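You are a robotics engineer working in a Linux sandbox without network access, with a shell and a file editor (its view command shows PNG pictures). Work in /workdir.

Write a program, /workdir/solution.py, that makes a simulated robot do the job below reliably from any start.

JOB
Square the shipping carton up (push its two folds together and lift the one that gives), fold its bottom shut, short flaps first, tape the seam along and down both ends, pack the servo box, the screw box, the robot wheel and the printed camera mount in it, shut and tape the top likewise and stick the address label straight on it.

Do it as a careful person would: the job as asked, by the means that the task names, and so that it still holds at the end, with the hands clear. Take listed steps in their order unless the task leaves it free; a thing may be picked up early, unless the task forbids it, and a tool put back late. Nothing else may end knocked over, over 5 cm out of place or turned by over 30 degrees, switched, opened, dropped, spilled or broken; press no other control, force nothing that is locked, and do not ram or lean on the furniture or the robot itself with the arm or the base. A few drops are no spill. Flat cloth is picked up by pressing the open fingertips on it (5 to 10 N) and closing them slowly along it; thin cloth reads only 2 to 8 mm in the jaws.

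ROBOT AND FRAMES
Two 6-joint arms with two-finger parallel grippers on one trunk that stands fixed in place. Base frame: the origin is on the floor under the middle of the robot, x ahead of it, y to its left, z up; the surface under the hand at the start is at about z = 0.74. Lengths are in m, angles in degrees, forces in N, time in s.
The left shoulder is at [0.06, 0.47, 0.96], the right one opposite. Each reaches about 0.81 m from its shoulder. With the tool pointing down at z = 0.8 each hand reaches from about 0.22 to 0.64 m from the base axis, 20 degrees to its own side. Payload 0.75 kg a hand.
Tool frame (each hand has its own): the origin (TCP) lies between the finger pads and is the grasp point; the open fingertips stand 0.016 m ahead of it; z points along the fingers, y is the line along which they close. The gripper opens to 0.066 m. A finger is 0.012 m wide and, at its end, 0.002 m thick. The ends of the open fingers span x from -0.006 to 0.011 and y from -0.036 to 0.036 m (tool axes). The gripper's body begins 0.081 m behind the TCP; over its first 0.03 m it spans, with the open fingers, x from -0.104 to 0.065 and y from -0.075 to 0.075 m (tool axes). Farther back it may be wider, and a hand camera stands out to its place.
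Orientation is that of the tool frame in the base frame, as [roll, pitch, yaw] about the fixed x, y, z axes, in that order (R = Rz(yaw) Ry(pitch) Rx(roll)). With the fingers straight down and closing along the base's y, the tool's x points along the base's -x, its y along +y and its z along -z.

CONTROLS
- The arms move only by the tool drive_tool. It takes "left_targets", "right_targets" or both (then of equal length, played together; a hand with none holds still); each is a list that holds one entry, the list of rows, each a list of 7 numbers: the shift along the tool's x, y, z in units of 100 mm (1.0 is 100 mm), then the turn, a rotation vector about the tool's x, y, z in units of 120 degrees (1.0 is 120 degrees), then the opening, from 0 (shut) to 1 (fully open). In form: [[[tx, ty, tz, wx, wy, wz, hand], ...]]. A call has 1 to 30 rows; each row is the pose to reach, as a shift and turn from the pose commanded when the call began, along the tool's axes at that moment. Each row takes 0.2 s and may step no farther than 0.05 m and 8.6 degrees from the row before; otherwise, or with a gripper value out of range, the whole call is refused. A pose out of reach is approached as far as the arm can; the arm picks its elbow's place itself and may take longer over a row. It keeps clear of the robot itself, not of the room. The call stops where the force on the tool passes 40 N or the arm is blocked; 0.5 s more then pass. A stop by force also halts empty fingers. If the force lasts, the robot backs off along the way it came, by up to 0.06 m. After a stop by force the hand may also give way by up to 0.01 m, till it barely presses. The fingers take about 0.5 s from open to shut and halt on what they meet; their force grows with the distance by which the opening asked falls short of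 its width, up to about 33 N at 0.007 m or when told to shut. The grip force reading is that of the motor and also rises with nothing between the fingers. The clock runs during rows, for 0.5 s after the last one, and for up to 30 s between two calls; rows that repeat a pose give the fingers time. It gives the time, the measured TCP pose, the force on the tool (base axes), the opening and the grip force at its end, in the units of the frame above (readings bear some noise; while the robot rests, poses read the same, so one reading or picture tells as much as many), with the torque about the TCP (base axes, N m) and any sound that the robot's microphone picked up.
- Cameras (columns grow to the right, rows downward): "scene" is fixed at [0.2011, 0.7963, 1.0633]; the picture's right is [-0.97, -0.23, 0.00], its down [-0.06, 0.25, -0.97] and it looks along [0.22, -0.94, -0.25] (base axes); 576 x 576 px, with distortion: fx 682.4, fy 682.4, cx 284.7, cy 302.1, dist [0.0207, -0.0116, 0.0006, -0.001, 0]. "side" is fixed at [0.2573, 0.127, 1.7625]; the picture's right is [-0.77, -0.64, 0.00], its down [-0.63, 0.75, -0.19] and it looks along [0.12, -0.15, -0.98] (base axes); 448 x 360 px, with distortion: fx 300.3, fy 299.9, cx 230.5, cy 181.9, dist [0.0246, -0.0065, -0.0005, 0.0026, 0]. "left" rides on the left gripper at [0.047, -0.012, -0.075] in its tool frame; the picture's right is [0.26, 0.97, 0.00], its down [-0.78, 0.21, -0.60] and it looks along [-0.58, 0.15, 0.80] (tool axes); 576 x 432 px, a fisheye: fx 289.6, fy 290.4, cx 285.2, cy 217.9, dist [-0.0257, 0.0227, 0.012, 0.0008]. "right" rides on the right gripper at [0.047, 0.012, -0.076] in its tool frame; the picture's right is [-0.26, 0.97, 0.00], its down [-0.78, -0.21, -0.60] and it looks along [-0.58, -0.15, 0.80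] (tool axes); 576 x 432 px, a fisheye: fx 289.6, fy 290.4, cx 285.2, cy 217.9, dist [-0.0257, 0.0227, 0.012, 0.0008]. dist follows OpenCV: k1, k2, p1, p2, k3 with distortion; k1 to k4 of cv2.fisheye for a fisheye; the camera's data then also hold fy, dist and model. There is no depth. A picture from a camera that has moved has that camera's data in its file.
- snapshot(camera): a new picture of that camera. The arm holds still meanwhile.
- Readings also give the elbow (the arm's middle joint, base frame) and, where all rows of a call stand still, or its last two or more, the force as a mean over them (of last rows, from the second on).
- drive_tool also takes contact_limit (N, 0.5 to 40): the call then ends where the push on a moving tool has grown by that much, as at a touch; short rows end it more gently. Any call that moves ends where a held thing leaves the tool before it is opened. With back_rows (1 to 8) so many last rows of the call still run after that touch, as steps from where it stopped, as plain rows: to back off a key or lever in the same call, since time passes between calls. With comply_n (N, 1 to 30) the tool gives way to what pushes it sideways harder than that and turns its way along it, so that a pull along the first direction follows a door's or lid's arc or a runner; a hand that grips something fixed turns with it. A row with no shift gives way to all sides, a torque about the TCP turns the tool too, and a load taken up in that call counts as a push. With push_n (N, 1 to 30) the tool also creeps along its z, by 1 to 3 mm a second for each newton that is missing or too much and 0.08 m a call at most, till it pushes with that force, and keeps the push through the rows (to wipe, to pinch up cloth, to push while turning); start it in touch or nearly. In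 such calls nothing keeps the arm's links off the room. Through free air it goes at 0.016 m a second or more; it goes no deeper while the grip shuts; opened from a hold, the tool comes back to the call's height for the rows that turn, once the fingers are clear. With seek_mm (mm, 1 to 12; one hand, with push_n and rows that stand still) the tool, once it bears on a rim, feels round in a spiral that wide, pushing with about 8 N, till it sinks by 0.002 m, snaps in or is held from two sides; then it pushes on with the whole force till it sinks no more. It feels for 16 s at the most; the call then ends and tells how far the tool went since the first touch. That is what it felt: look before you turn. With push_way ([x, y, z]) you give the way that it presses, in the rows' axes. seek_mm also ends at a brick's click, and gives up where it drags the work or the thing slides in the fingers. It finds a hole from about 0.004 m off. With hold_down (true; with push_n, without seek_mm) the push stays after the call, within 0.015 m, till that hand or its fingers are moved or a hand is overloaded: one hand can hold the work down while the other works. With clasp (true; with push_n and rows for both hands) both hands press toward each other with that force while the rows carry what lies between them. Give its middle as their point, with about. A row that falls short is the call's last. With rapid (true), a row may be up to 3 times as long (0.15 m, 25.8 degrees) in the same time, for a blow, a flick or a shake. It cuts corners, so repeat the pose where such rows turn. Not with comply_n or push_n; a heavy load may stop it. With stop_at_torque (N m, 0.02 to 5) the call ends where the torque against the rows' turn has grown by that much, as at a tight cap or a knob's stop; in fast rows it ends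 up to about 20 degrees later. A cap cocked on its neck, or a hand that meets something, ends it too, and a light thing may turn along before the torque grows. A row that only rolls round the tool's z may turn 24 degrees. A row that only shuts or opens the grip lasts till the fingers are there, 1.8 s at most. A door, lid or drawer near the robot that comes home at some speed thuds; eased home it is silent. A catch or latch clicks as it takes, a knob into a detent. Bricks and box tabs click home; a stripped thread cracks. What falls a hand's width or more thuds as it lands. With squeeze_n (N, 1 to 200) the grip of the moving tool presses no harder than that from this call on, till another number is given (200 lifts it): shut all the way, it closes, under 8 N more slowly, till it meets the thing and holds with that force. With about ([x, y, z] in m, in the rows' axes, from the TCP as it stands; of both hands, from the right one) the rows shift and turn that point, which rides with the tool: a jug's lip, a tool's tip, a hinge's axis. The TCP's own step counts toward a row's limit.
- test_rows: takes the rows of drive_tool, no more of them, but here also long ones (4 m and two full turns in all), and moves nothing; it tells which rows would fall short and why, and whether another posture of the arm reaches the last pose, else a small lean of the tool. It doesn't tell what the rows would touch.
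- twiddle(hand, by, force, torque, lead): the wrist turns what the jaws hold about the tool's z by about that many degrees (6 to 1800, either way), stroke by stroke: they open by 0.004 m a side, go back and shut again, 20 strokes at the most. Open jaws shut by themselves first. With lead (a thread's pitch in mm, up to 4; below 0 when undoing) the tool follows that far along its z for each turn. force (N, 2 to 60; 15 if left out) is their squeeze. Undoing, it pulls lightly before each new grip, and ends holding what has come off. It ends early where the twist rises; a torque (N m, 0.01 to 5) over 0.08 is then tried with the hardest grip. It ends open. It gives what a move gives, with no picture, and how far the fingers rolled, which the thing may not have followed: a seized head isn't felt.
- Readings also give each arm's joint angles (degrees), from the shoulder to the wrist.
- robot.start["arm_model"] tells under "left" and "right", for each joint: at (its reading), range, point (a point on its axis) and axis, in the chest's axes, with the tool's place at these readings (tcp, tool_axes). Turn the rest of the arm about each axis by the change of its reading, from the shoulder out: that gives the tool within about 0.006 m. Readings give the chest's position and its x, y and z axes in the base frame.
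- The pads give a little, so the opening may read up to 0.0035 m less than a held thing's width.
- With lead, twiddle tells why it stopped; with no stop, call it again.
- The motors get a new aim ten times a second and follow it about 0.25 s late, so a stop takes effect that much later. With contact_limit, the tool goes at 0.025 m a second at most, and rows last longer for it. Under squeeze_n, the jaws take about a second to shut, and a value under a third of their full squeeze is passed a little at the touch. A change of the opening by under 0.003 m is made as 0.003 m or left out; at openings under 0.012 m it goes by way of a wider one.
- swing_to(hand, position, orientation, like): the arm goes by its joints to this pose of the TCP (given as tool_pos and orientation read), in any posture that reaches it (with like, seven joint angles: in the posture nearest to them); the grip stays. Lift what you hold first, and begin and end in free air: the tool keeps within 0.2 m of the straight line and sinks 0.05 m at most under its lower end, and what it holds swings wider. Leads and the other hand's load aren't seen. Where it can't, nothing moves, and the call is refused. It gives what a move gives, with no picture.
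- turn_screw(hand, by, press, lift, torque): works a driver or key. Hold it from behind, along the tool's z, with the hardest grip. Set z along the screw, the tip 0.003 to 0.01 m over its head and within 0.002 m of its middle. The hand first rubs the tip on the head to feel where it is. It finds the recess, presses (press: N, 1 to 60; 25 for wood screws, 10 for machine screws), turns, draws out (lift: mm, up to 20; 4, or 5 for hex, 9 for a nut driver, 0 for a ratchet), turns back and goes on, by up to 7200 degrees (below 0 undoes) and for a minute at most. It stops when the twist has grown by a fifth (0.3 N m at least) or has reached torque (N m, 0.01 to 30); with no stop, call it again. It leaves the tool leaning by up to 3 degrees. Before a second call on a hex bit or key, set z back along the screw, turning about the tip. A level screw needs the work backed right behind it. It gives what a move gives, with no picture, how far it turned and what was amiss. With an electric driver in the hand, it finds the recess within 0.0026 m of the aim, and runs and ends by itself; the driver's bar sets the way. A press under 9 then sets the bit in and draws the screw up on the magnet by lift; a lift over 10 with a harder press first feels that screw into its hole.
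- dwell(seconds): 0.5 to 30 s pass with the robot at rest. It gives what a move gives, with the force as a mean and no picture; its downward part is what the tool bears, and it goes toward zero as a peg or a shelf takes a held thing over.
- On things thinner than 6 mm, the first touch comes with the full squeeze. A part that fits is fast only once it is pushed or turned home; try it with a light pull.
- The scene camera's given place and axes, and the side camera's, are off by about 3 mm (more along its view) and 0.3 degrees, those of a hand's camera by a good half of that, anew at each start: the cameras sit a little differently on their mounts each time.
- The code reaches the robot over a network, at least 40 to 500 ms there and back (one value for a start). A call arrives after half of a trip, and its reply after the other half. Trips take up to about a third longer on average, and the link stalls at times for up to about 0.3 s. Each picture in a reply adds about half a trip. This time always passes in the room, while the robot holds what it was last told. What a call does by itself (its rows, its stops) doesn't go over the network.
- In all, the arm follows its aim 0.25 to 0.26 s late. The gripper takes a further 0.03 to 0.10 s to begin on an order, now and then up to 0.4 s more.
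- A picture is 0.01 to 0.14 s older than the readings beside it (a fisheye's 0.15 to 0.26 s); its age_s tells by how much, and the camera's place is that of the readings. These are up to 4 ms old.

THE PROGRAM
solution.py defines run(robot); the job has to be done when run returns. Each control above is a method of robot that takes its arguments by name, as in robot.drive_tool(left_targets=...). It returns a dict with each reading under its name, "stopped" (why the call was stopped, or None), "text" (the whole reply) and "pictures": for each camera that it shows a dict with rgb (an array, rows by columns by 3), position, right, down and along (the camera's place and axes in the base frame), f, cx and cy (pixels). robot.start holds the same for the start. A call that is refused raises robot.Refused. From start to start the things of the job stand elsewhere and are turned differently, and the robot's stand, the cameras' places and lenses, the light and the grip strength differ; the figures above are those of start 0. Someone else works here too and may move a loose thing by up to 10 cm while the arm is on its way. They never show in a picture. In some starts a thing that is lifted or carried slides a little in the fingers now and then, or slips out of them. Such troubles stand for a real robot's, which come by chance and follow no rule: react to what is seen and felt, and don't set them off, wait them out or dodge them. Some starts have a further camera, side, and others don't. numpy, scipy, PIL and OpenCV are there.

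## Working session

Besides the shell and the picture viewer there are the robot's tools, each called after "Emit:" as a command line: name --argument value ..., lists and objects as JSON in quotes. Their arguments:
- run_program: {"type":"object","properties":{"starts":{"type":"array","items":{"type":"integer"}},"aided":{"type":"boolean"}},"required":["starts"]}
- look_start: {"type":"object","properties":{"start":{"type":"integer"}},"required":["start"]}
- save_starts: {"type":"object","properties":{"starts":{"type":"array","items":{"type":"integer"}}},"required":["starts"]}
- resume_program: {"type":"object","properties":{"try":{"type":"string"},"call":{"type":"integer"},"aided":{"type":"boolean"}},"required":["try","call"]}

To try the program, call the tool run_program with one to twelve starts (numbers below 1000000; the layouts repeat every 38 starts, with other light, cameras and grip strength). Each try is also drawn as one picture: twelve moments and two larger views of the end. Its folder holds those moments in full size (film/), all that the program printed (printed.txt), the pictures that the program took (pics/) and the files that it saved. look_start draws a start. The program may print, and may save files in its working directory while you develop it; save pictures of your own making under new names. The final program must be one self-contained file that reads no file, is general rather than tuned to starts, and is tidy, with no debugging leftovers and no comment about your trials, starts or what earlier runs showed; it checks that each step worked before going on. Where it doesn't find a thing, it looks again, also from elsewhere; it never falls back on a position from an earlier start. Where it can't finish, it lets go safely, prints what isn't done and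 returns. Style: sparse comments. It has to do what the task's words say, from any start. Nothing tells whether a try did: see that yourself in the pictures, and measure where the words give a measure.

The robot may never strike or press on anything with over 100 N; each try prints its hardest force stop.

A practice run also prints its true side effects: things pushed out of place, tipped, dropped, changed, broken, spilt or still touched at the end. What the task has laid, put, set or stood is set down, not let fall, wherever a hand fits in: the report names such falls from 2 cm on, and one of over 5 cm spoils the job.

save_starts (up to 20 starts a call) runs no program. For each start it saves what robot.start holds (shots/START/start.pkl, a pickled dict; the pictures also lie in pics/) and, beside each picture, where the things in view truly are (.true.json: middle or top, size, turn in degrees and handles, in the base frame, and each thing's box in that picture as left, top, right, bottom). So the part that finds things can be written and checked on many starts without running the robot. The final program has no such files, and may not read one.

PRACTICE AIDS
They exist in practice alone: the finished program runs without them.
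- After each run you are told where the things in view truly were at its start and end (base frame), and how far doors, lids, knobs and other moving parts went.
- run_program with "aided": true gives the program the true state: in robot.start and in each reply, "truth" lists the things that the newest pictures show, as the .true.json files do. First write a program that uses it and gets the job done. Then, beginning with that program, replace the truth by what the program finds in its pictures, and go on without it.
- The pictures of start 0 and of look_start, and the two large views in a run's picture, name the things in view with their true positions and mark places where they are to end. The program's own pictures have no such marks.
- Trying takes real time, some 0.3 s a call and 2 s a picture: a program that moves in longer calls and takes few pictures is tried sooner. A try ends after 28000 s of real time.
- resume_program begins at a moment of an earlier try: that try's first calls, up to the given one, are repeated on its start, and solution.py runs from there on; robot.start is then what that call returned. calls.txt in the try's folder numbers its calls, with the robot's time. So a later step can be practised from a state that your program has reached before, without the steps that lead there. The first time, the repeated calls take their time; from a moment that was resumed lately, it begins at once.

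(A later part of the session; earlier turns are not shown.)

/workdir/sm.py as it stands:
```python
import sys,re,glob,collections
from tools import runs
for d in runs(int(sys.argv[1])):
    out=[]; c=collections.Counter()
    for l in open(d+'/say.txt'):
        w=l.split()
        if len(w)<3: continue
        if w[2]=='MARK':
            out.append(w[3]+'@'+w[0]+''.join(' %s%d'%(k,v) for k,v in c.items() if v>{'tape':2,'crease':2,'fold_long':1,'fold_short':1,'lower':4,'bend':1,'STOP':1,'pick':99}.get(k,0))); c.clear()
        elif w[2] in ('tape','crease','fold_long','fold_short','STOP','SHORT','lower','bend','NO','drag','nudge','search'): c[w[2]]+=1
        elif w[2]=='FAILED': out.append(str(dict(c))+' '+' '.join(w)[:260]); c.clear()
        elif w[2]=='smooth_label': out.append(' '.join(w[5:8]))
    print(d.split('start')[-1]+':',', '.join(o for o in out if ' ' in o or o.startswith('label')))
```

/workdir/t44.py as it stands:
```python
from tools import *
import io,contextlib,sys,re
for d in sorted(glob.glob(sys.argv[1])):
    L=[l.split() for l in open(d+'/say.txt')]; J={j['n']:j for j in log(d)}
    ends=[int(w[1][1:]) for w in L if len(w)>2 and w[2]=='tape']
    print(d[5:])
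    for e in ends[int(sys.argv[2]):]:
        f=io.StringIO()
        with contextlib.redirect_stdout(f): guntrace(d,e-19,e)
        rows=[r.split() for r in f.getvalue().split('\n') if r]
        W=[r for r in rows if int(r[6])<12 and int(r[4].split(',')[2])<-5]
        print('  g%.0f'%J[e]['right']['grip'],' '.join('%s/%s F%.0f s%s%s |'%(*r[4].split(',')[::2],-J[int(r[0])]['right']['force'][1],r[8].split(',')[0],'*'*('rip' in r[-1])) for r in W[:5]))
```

```bash
cd /workdir && ls && wc -l src/*.py
```

```text
__pycache__
armfit.py
b.sh
boxes.pkl
calib.py
calib2.py
calib3.py
calib4.py
chk.py
ck.py
col.py
dims.py
dry.py
e88.py
e90.py
ed.py
exp
faults.pkl
g1.py
g2.py
lay.py
lay2.py
layouts.pkl
mk.sh
old
pics
runs
s.sh
sag.py
sag2.py
shots
sm.py
solution.py
src
src_071
src_082
src_087
src_089
src_090
start0
stiff.py
t1.py
t10.py
t11.py
t12.py
t13.py
t14.py
t15.py
t16.py
t17.py
t18.py
t19.py
t2.py
t20.py
t21.py
t22.py
t23.py
t24.py
t25.py
t26.py
t27.py
t28.py
t29.py
t3.py
t30.py
t31.py
t32.py
t33.py
t34.py
t35.py
t36.py
t37.py
t38.py
t39.py
t4.py
t40.py
t41.py
t42.py
t43.py
t44.py
t45.py
t46.py
t5.py
t6.py
t7.py
t8.py
t9.py
tab.py
tools.py
uplay.py
v
   252 src/bot.py
   106 src/cam.py
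   100 src/dbg.py
   163 src/job1.py
   277 src/job2.py
   104 src/job3.py
   148 src/job4.py
   196 src/job5.py
   153 src/job6.py
   129 src/job7.py
   167 src/kin.py
    26 src/main.py
   120 src/main_dev.py
    79 src/plan.py
    36 src/room.py
   132 src/scene.py
   193 src/see.py
    85 src/shapes.py
  2466 total
```

Emit:
resume_program --try "090_start159" --call 841 --aided true

```text
start 159: the program ran to its end; ended at 1809 s after 250 calls; force stops 0; side effects: none; picture: runs/091_start159/film.png
truly, at the start (base frame, m): servo box middle [0.302, 0.04, 0.754], turned 161.0 degrees; shipping carton inside top [0.357, -0.164, 0.818], turned -68.0 degrees; screw box middle [0.402, 0.144, 0.756], turned -20.0 degrees; robot wheel middle [0.409, 0.03, 0.751], turned 21.0 degrees; printed camera mount middle [0.565, 0.007, 0.757], turned -36.0 degrees; address label middle [0.559, 0.131, 0.815], turned -65.0 degrees; shipping carton left bottom flap middle [0.309, -0.151, 0.748], turned to 0.0 degrees (shut 90.0, open 0.0); shipping carton left wall middle [0.387, -0.119, 0.748], turned to 2.0 degrees (shut 90.0, open 0.0); shipping carton front bottom flap middle [0.316, -0.181, 0.742], turned to 0.0 degrees (shut 90.0, open 0.0); shipping carton back wall middle [0.455, -0.287, 0.751], turned to 178.0 degrees (shut 90.0, open 0.0); shipping carton back bottom flap middle [0.372, -0.32, 0.751], turned to 0.0 degrees (shut 90.0, open 0.0); shipping carton left top flap middle [0.466, -0.088, 0.748], turned to 0.0 degrees (shut 90.0, open 0.0); shipping carton front top flap middle [0.481, -0.114, 0.742], turned to 0.0 degrees (shut 90.0, open 0.0); shipping carton right bottom flap middle [0.387, -0.346, 0.744], turned to -0.0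 degrees (shut 90.0, open 0.0); shipping carton right wall middle [0.466, -0.315, 0.744], turned to 2.0 degrees (shut 90.0, open 0.0); shipping carton back top flap middle [0.537, -0.253, 0.751], turned to 0.0 degrees (shut 90.0, open 0.0)
truly, at the end (base frame, m): shipping carton middle [0.433, -0.139, 0.792], turned -94.0 degrees; servo box middle [0.321, -0.149, 0.76], turned 86.0 degrees; shipping carton inside top [0.356, -0.135, 0.748], turned -94.0 degrees; screw box middle [0.389, -0.15, 0.762], turned -93.0 degrees; robot wheel middle [0.392, -0.087, 0.758], turned -42.0 degrees; printed camera mount middle [0.322, -0.094, 0.765], turned -4.0 degrees; address label middle [0.325, -0.135, 0.845], turned 177.0 degrees; shipping carton right top flap middle [0.352, -0.203, 0.839], turned to 89.9 degrees (shut 90.0, open 0.0); shipping carton right wall middle [0.349, -0.241, 0.792], turned to 89.9 degrees (shut 90.0, open 0.0); shipping carton back top flap middle [0.318, -0.132, 0.843], turned to 90.2 degrees (shut 90.0, open 0.0); shipping carton front top flap middle [0.395, -0.137, 0.843], turned to 90.2 degrees (shut 90.0, open 0.0); red tape gun middle [0.422, -0.476, 0.769], turned 10.0 degrees; shipping carton back wall middle [0.279, -0.13, 0.792], turned to 90.1 degrees (shut 90.0, open 0.0); shipping carton left top flap middle [0.36, -0.066, 0.839], turned to 89.9 degrees (shut 90.0, open 0.0); shipping carton back bottom flap middle [0.318, -0.132, 0.742], turned to 90.0 degrees (shut 90.0, open 0.0); shipping carton front bottom flap middle [0.395, -0.137, 0.742], turned to 90.0 degrees (shut 90.0, open 0.0)
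truly, parts that move: shipping carton left bottom flap turns from 90 (shut) to 0 (open) degrees: 0 at the start, 0 to 154.9 on the way, 89.7 at the end; shipping carton left wall turns from 90 (shut) to 0 (open) degrees: 2 at the start, 2 to 135 on the way, 89.9 at the end; shipping carton front bottom flap turns from 90 (shut) to 0 (open) degrees: 0 at the start, 0 to 90.3 on the way, 90 at the end; shipping carton back wall turns from 90 (shut) to 0 (open) degrees: 178 at the start, 45 to 178 on the way, 90.1 at the end; shipping carton back bottom flap turns from 90 (shut) to 0 (open) degrees: 0 at the start, -8 to 90.3 on the way, 90 at the end; shipping carton left top flap turns from 90 (shut) to 0 (open) degrees: 0 at the start, 0 to 149.5 on the way, 89.9 at the end; shipping carton front top flap turns from 90 (shut) to 0 (open) degrees: 0 at the start, -65.8 to 90.3 on the way, 90.2 at the end; shipping carton right bottom flap turns from 90 (shut) to 0 (open) degrees: -0 at the start, -0.2 to 153.3 on the way, 89.7 at the end
```

```bash
cd /workdir && python3 t44.py 'runs/091*' 0; grep least runs/091_start159/say.txt; python3 sm.py 91; cat runs/091_start159/printed.txt | tail -5
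```

```text
091_start159
  g24 132/-20 F-3 s-2 | 122/-31 F9 s3 | 122/-46 F8 s4* | 121/-53 F9 s0 | 121/-60 F0 s0* |
  g24 131/-23 F-4 s-2 | 123/-40 F9 s5* | 122/-47 F10 s1 | 122/-53 F6 s0 | 122/-60 F1 s0* |
1422 #851 least_tape 0.00
1422 #851 least_tape -0.01
1538 #933 least_tape -0.01
1538 #933 least_tape 0.33
1699 #1044 least_tape 0.50
1699 #1044 least_tape 0.34
159: 4,-31,2 yaw 1, labelled@1795, label@1795
```

```bash
cd /workdir && cat src/kin.py src/cam.py src/bot.py
```

```text
import functools
import itertools
import math
import re

import cv2
import numpy as np
from scipy.spatial.transform import Rotation as Rot

X, Y, Z = np.eye(3)
LEFT, RIGHT = 1, -1
TABLE = 0.74


class Failed(Exception):
    pass


# ---------------------------------------------------------------- geometry

def vec(*a):
    return np.array(a, float)


def norm(v):
    return float(np.linalg.norm(v))


def unit(v):
    return np.asarray(v, float) / norm(v)


def flat(v):
    return vec(v[0], v[1], 0)


def sin(deg):
    return math.sin(math.radians(deg))


def cos(deg):
    return math.cos(math.radians(deg))


def spun(rotvec):
    return cv2.Rodrigues(np.asarray(rotvec, float))[0]


def turn(axis, deg):
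    return spun(unit(axis) * math.radians(deg))


def heading(deg):
    return vec(cos(deg), sin(deg), 0)


def bearing(v):
    return math.degrees(math.atan2(v[1], v[0]))


def slant(way, dip):
    return unit(way) * cos(dip) - Z * sin(dip)


def wrap(deg, period=360):
    return (deg + period / 2) % period - period / 2


def rotvec(R):
    return Rot.from_matrix(R).as_rotvec()


def angle_between(Ra, Rb):
    return math.degrees(math.acos(np.clip((np.trace(Ra.T @ Rb) - 1) / 2, -1, 1)))


def frame(z, x=None, y=None):
    z = unit(z)
    if x is not None:
        x = unit(x - z * (z @ x))
        return np.column_stack([x, np.cross(z, x), z])
    y = unit(y - z * (z @ y))
    return np.column_stack([np.cross(y, z), y, z])


def pointing(azimuth, dip, roll=0):
    """Tool axes with the jaws level and the camera underneath, then rolled."""
    return frame(slant(heading(azimuth), dip), y=heading(azimuth + 90)) @ turn(Z, roll)


# -------------------------------------------------------------- kinematics

UPPER, FORE, HAND, CRANK = 0.30594, 0.3, 0.2, math.atan2(0.06, 0.3)
Q_LOW, Q_HIGH = vec(-175, -104, 14, -175, -105, -175), vec(175, 70, 163, 175, 126, 175)
MIRROR = {LEFT: np.diag([1.0, -1.0, 1.0]), RIGHT: np.eye(3)}
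FLANGE = turn(Y, 90)


def shoulder(side):
    return vec(0.06, 0.47 * side, 0.96)


def links(side, q):
    """Shoulder, elbow, wrist and TCP, and the tool's axes."""
    a, M = np.radians(q), MIRROR[side]
    R = spun(Z * a[0])
    elbow = R @ spun(Y * (a[1] + CRANK)) @ Z * UPPER
    R = R @ spun(Y * (a[1] + a[2] - math.pi / 2))
    wrist = elbow + R[:, 0] * FORE
    R = R @ spun(X * a[3]) @ spun(Y * a[4]) @ spun(X * a[5]) @ FLANGE
    return np.array([0 * Z, elbow, wrist, wrist + R[:, 2] * HAND]) @ M + shoulder(side), M @ R @ M


def forward(side, q):
    points, R = links(side, q)
    return points[3], R


def inverse(side, p, R):
    """Both wrist postures for a pose, not checked against the limits."""
    M = MIRROR[side]
    R = M @ R @ M
    w = M @ (p - shoulder(side)) - R[:, 2] * HAND
    d = norm(w)
    if not 0.05 < d < UPPER + FORE - 1e-4:
        return []
    bend = math.acos((d * d - UPPER ** 2 - FORE ** 2) / (2 * UPPER * FORE))
    lean = math.atan2(norm(w[:2]), w[2]) - math.atan2(FORE * math.sin(bend), UPPER + FORE * math.cos(bend))
    q = [math.atan2(w[1], w[0]), lean - CRANK, bend + CRANK]
    W = (spun(Z * q[0]) @ spun(Y * (q[1] + q[2] - math.pi / 2))).T @ R @ FLANGE.T
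    b = math.acos(np.clip(W[0, 0], -1, 1))
    a, c = math.atan2(W[1, 0], -W[2, 0]), math.atan2(W[0, 1], W[0, 2])
    return [wrap(np.degrees(q + [a, b, c])), wrap(np.degrees(q + [a + math.pi, -b, c + math.pi]))]


def margin(q):
    return np.minimum(q - Q_LOW, Q_HIGH - q).min()


def follow(side, q, p, R):
    """The posture for a pose that continues from q, or None."""
    return min((q + wrap(s - q) for s in inverse(side, p, R)), key=lambda s: np.abs(s - q).sum(), default=None)


def postures(side, poses):
    """The joint angles from which a path can be followed, each with the least margin on it."""
    found = []
    for first in inverse(side, *poses[0][:2]):
        q, least = first, np.inf
        for pose in poses:
            q = follow(side, q, *pose[:2])
            if q is None:
                return []
            wrist = pose[0] - HAND * pose[1][:, 2]
            least = min(least, margin(q), q[4] * np.sign(first[4]) - 5, 600 * max(wrist[2] - 0.915, wrist[0] - 0.21))
        found.append((first, least))
    return found


def torques(side, q, forces):
    """Joint torques that carry the arm and give forces at points of the tool."""
    def work(q):
        points, R = links(side, q)
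        return 6.9 * points[1, 2] + 8.8 * points[2, 2] + sum(
            force @ (points[3] + R @ point) for force, point in [(7.8 * Z, vec(-0.015, 0, -0.115))] + forces)
    now = work(q)
    return np.array([work(q + step) - now for step in np.eye(6) * 0.01]) / math.radians(0.01)


# ----------------------------------------------------------------- cameras

def ramp(x, low, high):
    return np.clip((x - low) / (high - low), 0, 1)


COLOURS = {
    'card': lambda a, b, v: (ramp(0.58 * a - 0.81 * b, 0.12, 0.24) * ramp(0.81 * a + 0.7 * b, 0.12, 0.06)
                             * ramp(a + 0.25 * b, -0.02, 0.04) * ramp(v, -2.3, -1.9)),
    'blue': lambda a, b, v: ramp(b - a, 0.25, 0.55) * ramp(b, 0.1, 0.25) * ramp(v, -1.6, -1.2),
    'green': lambda a, b, v: ramp(np.minimum(-a, -b), 0.12, 0.3) * ramp(v, -2.2, -1.8),
    'yellow': lambda a, b, v: ramp(-b, 0.5, 0.8) * ramp(a + 0.03 * b, 0.24, 0.17) * ramp(a, -0.1, 0.0) * ramp(v, -1.6, -1.2),
    'orange': lambda a, b, v: ramp(-b, 0.4, 0.6) * ramp(a, 0.26, 0.36) * ramp(v, -1.8, -1.3),
    'tape': lambda a, b, v: ramp(a - b, 0.62, 0.82) * ramp(a, 0.18, 0.28) * ramp(-b, 0.25, 0.4),
    'red': lambda a, b, v: ramp(a, 0.5, 0.7) * ramp(b + 0.2 * a, -0.14, -0.04) * ramp(v, -2.0, -1.5),
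    'dark': lambda a, b, v: ramp(v, -0.55, -0.85) * ramp(np.hypot(a, b) + 0.08 * v, 0.16, 0.08),
    'slate': lambda a, b, v: ramp(v, -0.5, -0.8) * ramp(a, 0.1, 0.02) * ramp(b, -0.1, -0.02) * ramp(b - a, 0.75, 0.55),
    'pale': lambda a, b, v: ramp(v, -0.55, -0.3) * ramp(np.hypot(a, b), 0.22, 0.12),
}


class Shot:
    """A picture with its camera, its colours measured against the pale table top."""

    def __init__(self, pic, white=None, arm=None):
        self.rgb, self.arm, self.fingers = np.asarray(pic['rgb']), arm, None
        self.eye = vec(*pic['position'])
        self.axes = Rot.from_matrix(np.column_stack([pic['right'], pic['down'], pic['along']])).as_matrix()
        self.f, self.c = vec(pic['f'], pic.get('fy', pic['f'])), vec(pic['cx'], pic['cy'])
        self.fisheye = pic.get('model') == 'fisheye'
        self.k = np.r_[np.ravel(pic.get('dist', ())), np.zeros(5)][:5]
        if arm:
            self.angles = arm.angles
            p, R = forward(arm.side, arm.angles)
            self.mount = R.T @ (self.eye - p), R.T @ self.axes
            self.place(arm.faults)
        self.log = np.log(cv2.GaussianBlur(self.rgb.astype(np.float32), (0, 0), 0.7) + 4)
        self.balance(white)
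        self.maps = {}

    def place(self, faults):
        p, R = forward(self.arm.side, self.angles + faults[:6])
        self.eye, self.axes = p + R @ (self.mount[0] + faults[6:9]) + faults[12:], R @ spun(faults[9:12]) @ self.mount[1]
        return self

    def balance(self, white):
        px = self.project(grid((0.28, 0.66), (-0.7, 0.35), 0.008))
        log = self.at(self.log, px)[self.inside(px)]
        if len(log) < 500:
            log = self.log[::4, ::4].reshape(-1, 3)
        tint = log[:, [0, 2]] - log[:, [1]]
        pale = (log[:, 2] >= np.percentile(log[:, 2], 75)) & (log.max(1) < 5.53)
        if white is not None:
            pale &= np.linalg.norm(tint - white, axis=1) < 0.1
        self.white = np.median(tint[pale], 0) if pale.sum() > 30 else vec(0.03, -0.07) if white is None else white
        self.a, self.b = (self.log[..., i] - self.log[..., 1] - w for i, w in zip((0, 2), self.white))
        level = np.median(log[pale, 1]) if pale.sum() > 30 else np.percentile(self.log[..., 1], 85)
        self.light = self.log[..., 1] + np.maximum(np.maximum(self.a, self.b), 0) - level

    def colour(self, name):
        if name not in self.maps:
            self.maps[name] = COLOURS[name](self.a, self.b, self.light).astype(np.float32)
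        return self.maps[name]

    def project(self, points):
        q, k = (points - self.eye) @ self.axes, self.k
        if self.fisheye:
            r = np.hypot(q[..., 0], q[..., 1]) + 1e-12
            t = np.minimum(np.arctan2(r, q[..., 2]), 1.45)
            return q[..., :2] * (t * np.polyval([*k[3::-1], 1], t * t) / r)[..., None] * self.f + self.c
        x, y = (np.clip(q[..., i] / np.maximum(q[..., 2], 1e-3), -1.5, 1.5) for i in (0, 1))
        r2 = x * x + y * y
        g = 1 + r2 * (k[0] + r2 * (k[1] + r2 * k[4]))
        return np.stack([x * g + 2 * k[2] * x * y + k[3] * (r2 + 2 * x * x),
                         y * g + k[2] * (r2 + 2 * y * y) + 2 * k[3] * x * y], -1) * self.f + self.c

    def rays(self, px):
        d = (px - self.c) / self.f
        if self.fisheye:
            r = t = np.minimum(np.linalg.norm(d, axis=-1), 1.3) + 1e-12
            for _ in range(6):
                t = r / np.polyval([*self.k[3::-1], 1], t * t)
            q = np.concatenate([d * (np.sin(t) / r)[..., None], np.cos(t)[..., None]], -1)
        else:
            d = cv2.undistortPoints(d.reshape(-1, 1, 2), np.eye(3), self.k).reshape(d.shape)
            q = np.concatenate([d, np.ones(d.shape[:-1] + (1,))], -1)
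        return q / np.linalg.norm(q, axis=-1, keepdims=True) @ self.axes.T

    def at(self, image, px):
        maps = px.astype(np.float32).reshape(len(px), -1, 2)
        out = cv2.remap(image, maps[..., 0], maps[..., 1], cv2.INTER_LINEAR, borderMode=cv2.BORDER_REPLICATE)
        return out.reshape(px.shape[:-1] + image.shape[2:])

    def inside(self, px):
        h, w = self.rgb.shape[:2]
        ok = (px[..., 0] > 4) & (px[..., 0] < w - 5) & (px[..., 1] > 4) & (px[..., 1] < h - 5)
        if self.fingers is not None:
            ok &= self.at(self.fingers, px) < 0.5
        return ok & (np.linalg.norm(px - self.c, axis=-1) < 310) if self.fisheye else ok


def grid(xs, ys, pitch, z=TABLE):
    x, y = np.meshgrid(np.arange(*xs, pitch), np.arange(*ys, pitch), indexing='ij')
    return np.stack([x, y, np.full_like(x, z)], -1)


# -------------------------------------------------------------------- arms

YIELD = vec(0.65, 0.121, 0.095, 0.35, 0.3, 1.0)
DRAG, DRAG_PER_TORQUE = vec(0.13, 0.17, 0.46, 0.17, 0.2, 0.25), vec(0, 0.07, 0, 0.3, 0, 0)
FAULTS = np.r_[1.2, 0.3, 0.3, 3.0, 2.0, 3.0, [0.002] * 3, [0.003] * 3, [0.005] * 3]
OPEN, TIP = 0.066, 0.016
FREE = np.zeros(3)


def between(a, b, t):
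    return (a[0] + (b[0] - a[0]) * t, a[1] @ spun(rotvec(a[1].T @ b[1]) * t), *(u + (v - u) * t for u, v in zip(a[2:], b[2:])))


class Arm:
    """One arm in true coordinates: it allows for its joints' offsets, sag and friction."""

    def __init__(self, side, reply):
        self.side, self.name = side, 'left' if side == LEFT else 'right'
        self.faults, self.way = 0 * FAULTS, np.zeros(6)
        self.white = self.fingers = None
        self.carry()
        self.read(reply)
        self.opening = self.gap
        self.rest()

    def carry(self, width=0.0, origin=None, nose=FREE, weight=0.0):
        self.width, self.origin, self.nose, self.weight = width, origin, nose, weight

    def read(self, reply):
        R = Rot.from_euler('xyz', reply[self.name + '_orientation'], degrees=True).as_matrix()
        self.reading = vec(*reply[self.name + '_tool_pos']), R
        rough = np.delete(vec(*reply[self.name + '_joint angles']), 2)
        fine = follow(self.side, rough, *self.reading)
        self.angles = fine if fine is not None and np.abs(fine - rough).max() < 0.3 else rough
        self.gap, self.force = reply[self.name + '_finger_gap'], vec(*reply[self.name + '_ft_force'])

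    def rest(self):
        """Goes on from where the arm stands. What it is told there is known only roughly until its next swing."""
        self.sent, self.goal, self.aim = self.reading, self.pose, self.q
        self.trim, self.push, self.adrift = np.zeros(6), FREE, True

    def recalibrate(self, faults):
        self.aim, self.faults = self.aim + (faults - self.faults)[:6], faults
        self.goal = self.posed(self.aim)

    def posed(self, q):
        p, R = forward(self.side, q)
        return p + self.faults[12:], R

    def solve(self, q, p, R):
        return follow(self.side, q, p - self.faults[12:], R)

    @property
    def q(self):
        return self.angles + self.faults[:6]

    @property
    def pose(self):
        return self.posed(self.q)

    @property
    def short(self):
        return self.goal[0] - self.pose[0]

    def command(self, p, R, push):
        """What to send so that the tool comes to a pose and pushes there with a force."""
        q = self.solve(self.aim, p, R)
        if q is None or margin(q) < min(-2, margin(self.aim) - 1.5):
            raise Failed('the %s hand cannot reach %s' % (self.name, np.round(p, 2)))
        self.way = np.clip(self.way + (q - self.aim) / 0.15, -1, 1)
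        self.trim = self.trim * math.exp(-norm(q - self.aim) / 150)
        self.aim, self.goal, self.push = q, (p, R), push
        load = torques(self.side, q, [(push, self.nose), (self.weight * Z, self.nose / 2)])
        q = q - self.faults[:6] + YIELD * load + self.way * (DRAG + DRAG_PER_TORQUE * np.abs(load)) + self.trim
        q[2] = max(q[2], 13)
        return forward(self.side, q)

    def correct(self, gain=1.0, most=6.0):
        error = self.aim - self.q
        error[np.abs(error) < 0.1] = 0
        self.way = np.where(error * self.way < 0, np.sign(error), self.way)
        self.trim = np.clip(self.trim + gain * error, -most, most)

    def postures(self, poses):
        return postures(self.side, [(pose[0] - self.faults[12:], pose[1]) for pose in poses])

    def ease(self, poses):
        return max((least for _, least in self.postures(poses)), default=-np.inf)

    def highest(self, q, height):
        """The pose over that of a posture, up to a height and leaning as little as may be, that the arm reaches from it."""
        def ease(*poses):
            return min(self.postures([(p, R), *poses]), key=lambda found: norm(wrap(found[0] - q)), default=(q, -np.inf))[1]

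        p, R = self.posed(q)
        axis, least = np.cross(p - shoulder(self.side), Z), min(ease() - 1, 4)
        poses = ((vec(p[0], p[1], z), turn(axis, lean) @ R) for z in np.arange(height, p[2], -0.02) for lean in range(0, 41, 8))
        return next((pose for pose in poses if ease(pose) > least), (p, R))


class Robot:
    def __init__(self, robot):
        self.api = robot
        self.left, self.right = self.arms = Arm(LEFT, robot.start), Arm(RIGHT, robot.start)
        self.heard = ''

    def take(self, reply):
        for arm in self.arms:
            arm.read(reply)
        self.heard += ' '.join(line for line in reply['text'].split('\n') if line.startswith('heard')) + ' '
        return reply

    def move(self, ways, step=0.04, spin=7.0, insist=0, **options):
        """Takes each arm through its waypoints (place, axes, opening, push); None keeps a value. False if stopped."""
        now = {arm: (*arm.goal, arm.opening, arm.push) for arm in ways}
        rows = []
        for k in range(max(map(len, ways.values()))):
            then = {}
            for arm, way in ways.items():
                point = (tuple(way[min(k, len(way) - 1)]) + (None,) * 4)[:4]
                then[arm] = tuple(old if new is None else new for old, new in zip(now[arm], point))
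            n = math.ceil(max(max(norm(then[arm][0] - now[arm][0]) / step, angle_between(then[arm][1], now[arm][1]) / spin,
                                  norm(then[arm][3] - now[arm][3]) / 4, 0.5) for arm in ways) - 1e-6)
            rows += [{arm: between(now[arm], then[arm], (i + 1) / n) for arm in ways} for i in range(n)]
            now = then
        self.heard = ''
        for _ in range(insist + 1):
            kept = {arm: dict(vars(arm)) for arm in ways}
            try:
                orders = [{arm: (*arm.command(p, R, push), gap) for arm, (p, R, gap, push) in row.items()} for row in rows]
            except Failed:
                for arm in ways:
                    vars(arm).update(kept[arm])
                raise
            rows = rows[self.play(orders, **options):]
            if not rows:
                return True
        return False

    def play(self, orders, **options):
        """Sends the orders in steps that the controls accept; gives how many of them were carried out."""
        last = {arm: (*arm.sent, arm.opening) for arm in self.arms}
        steps = []
        for k, order in enumerate(orders):
            order = {**last, **order}
            n = math.ceil(max(max(norm(order[arm][0] - last[arm][0]) / 0.0495, angle_between(order[arm][1], last[arm][1]) / 8.5, 1)
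                              for arm in last))
            steps += [(k, {arm: between(last[arm], order[arm], (i + 1) / n) for arm in last}) for i in range(n)]
            last = order
        size = math.ceil(len(steps) / math.ceil(len(steps) / 30))
        for i in range(0, len(steps), size):
            part, targets = steps[i:i + size], {}
            for arm in last:
                p0, R0 = arm.sent
                targets[arm.name + '_targets'] = [[
                    [*map(float, R0.T @ (p - p0) * 10), *map(float, np.degrees(rotvec(R0.T @ R)) / 120), float(np.clip(gap / OPEN, 0, 1))]
                    for p, R, gap in (row[arm] for _, row in part)]]
            reply = self.take(self.api.drive_tool(**targets, **options))
            row = re.search(r'stopped in row (\d+)', reply['text'])
            k, reached = part[min(int(row[1]), len(part)) - 1 if row else -1]
            for arm in last:
                *arm.sent, arm.opening = reached[arm]
            if not self.went(reply):
                return k
        return len(orders)

    def went(self, reply):
        """Whether a move ran to its end. A lost load is a failure."""
        halted = [arm for arm in self.arms if reply['stopped'] or arm.name + ' hand out of reach' in reply['text']]
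        for arm in halted:
            arm.rest()
        for arm in self.arms:
            if arm.width and (arm.gap < arm.width - 0.008 or arm.name + ' hand): the held thing left' in (reply['stopped'] or '')):
                arm.carry()
                raise Failed('something slipped out of the %s hand' % arm.name)
        return not halted

    def settle(self, *arms, within=0.002, tries=2):
        for _ in range(tries):
            off = [arm for arm in arms if norm(arm.short) > within]
            if off:
                for arm in off:
                    arm.correct()
                self.move({arm: [()] for arm in off})

    def grip(self, arm, opening, **options):
        return self.move({arm: [(None, None, opening)] * 2}, **options)

    def wait(self, seconds):
        self.take(self.api.dwell(seconds=seconds))

    def swing(self, arm, q):
        if margin(q) < -2:
            return False
        kept = dict(vars(arm))
        arm.aim, arm.trim = q, np.zeros(6)
        p, R = arm.command(*arm.posed(q), FREE)
        try:
            reply = self.take(self.api.swing_to(hand=arm.name, position=p.tolist(), like=np.insert(q, 2, 0).tolist(),
                                                orientation=Rot.from_matrix(R).as_euler('xyz', degrees=True).tolist()))
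        except self.api.Refused:
            vars(arm).update(kept)
            return False
        arm.sent, arm.adrift = (p, R), False
        return self.went(reply)

    def route(self, arm, path, height, opening):
        """Waypoints to the start of a path in a posture that suits it; where only a swing gets there, the arm swings now."""
        p, R = path[0][:2]
        first = arm.highest(arm.aim, height)
        if arm.adrift and self.move({arm: [first]}):
            self.swing(arm, arm.aim)
        for q, least in sorted(arm.postures(path), key=lambda k: -min(k[1], 14) - k[1] / 100 - 4 * (k[0][4] * arm.aim[4] > 0)):
            if least < -5:
                break
            last = arm.highest(q, height)
            q0, q1, start, end = arm.solve(arm.aim, *first), arm.solve(q, *last), first[0], last[0]
            shares = np.linspace(0, 1, math.ceil(max(norm(end - start) / 0.04, np.abs(q1 - q0).max() / 7, 1)) + 1)[1:]
            bowed = [(*arm.posed(q0 + (q1 - q0) * t), opening) for t in shares]
            straight = [(start + (end - start) * t, pose[1], opening) for t, pose in zip(shares, bowed)]
            level = [(vec(*bow[0][:2], pose[0][2]), *pose[1:]) for bow, pose in zip(bowed, straight)]
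            for way in (straight, bowed, level):
                if joins(arm, [first] + way, q1) and min(pose[0][2] for pose in way) > min(start[2], end[2]) - 0.02:
                    return [first] + way + [(p, R, opening)]
            self.move({arm: [first]})
            if self.swing(arm, q1):
                return [(p, R, opening)]
        raise Failed('the %s hand cannot reach %s' % (arm.name, np.round(p, 2)))

    def travel(self, paths, height, opening=None):
        """Brings each arm to the start of its path by way of a safe height."""
        ways = {arm: self.route(arm, path, height, opening) for arm, path in paths.items()}
        longest = max(map(len, ways.values()))
        ways = {arm: way[:-1] + (way[-2:-1] or [()]) * (longest - len(way)) + way[-1:] for arm, way in ways.items()}
        if not self.move(ways, step=0.045, spin=8) and any(norm(arm.pose[0] - path[0][0]) > 0.012 for arm, path in paths.items()):
            raise Failed('something is in the way of the hands')

    def look(self, arm):
        shot = Shot(self.api.snapshot(camera=arm.name)['pictures'][arm.name], arm.white, arm)
        shot.fingers = arm.fingers if arm.gap > 0.06 else None
        return shot


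def joins(arm, way, end):
    q = arm.aim
    for pose in way:
        q = arm.solve(q, *pose[:2])
        if q is None or margin(q) < 2 or abs(q[4]) < 8:
            return False
    return np.abs(q - end).max() < 20
```

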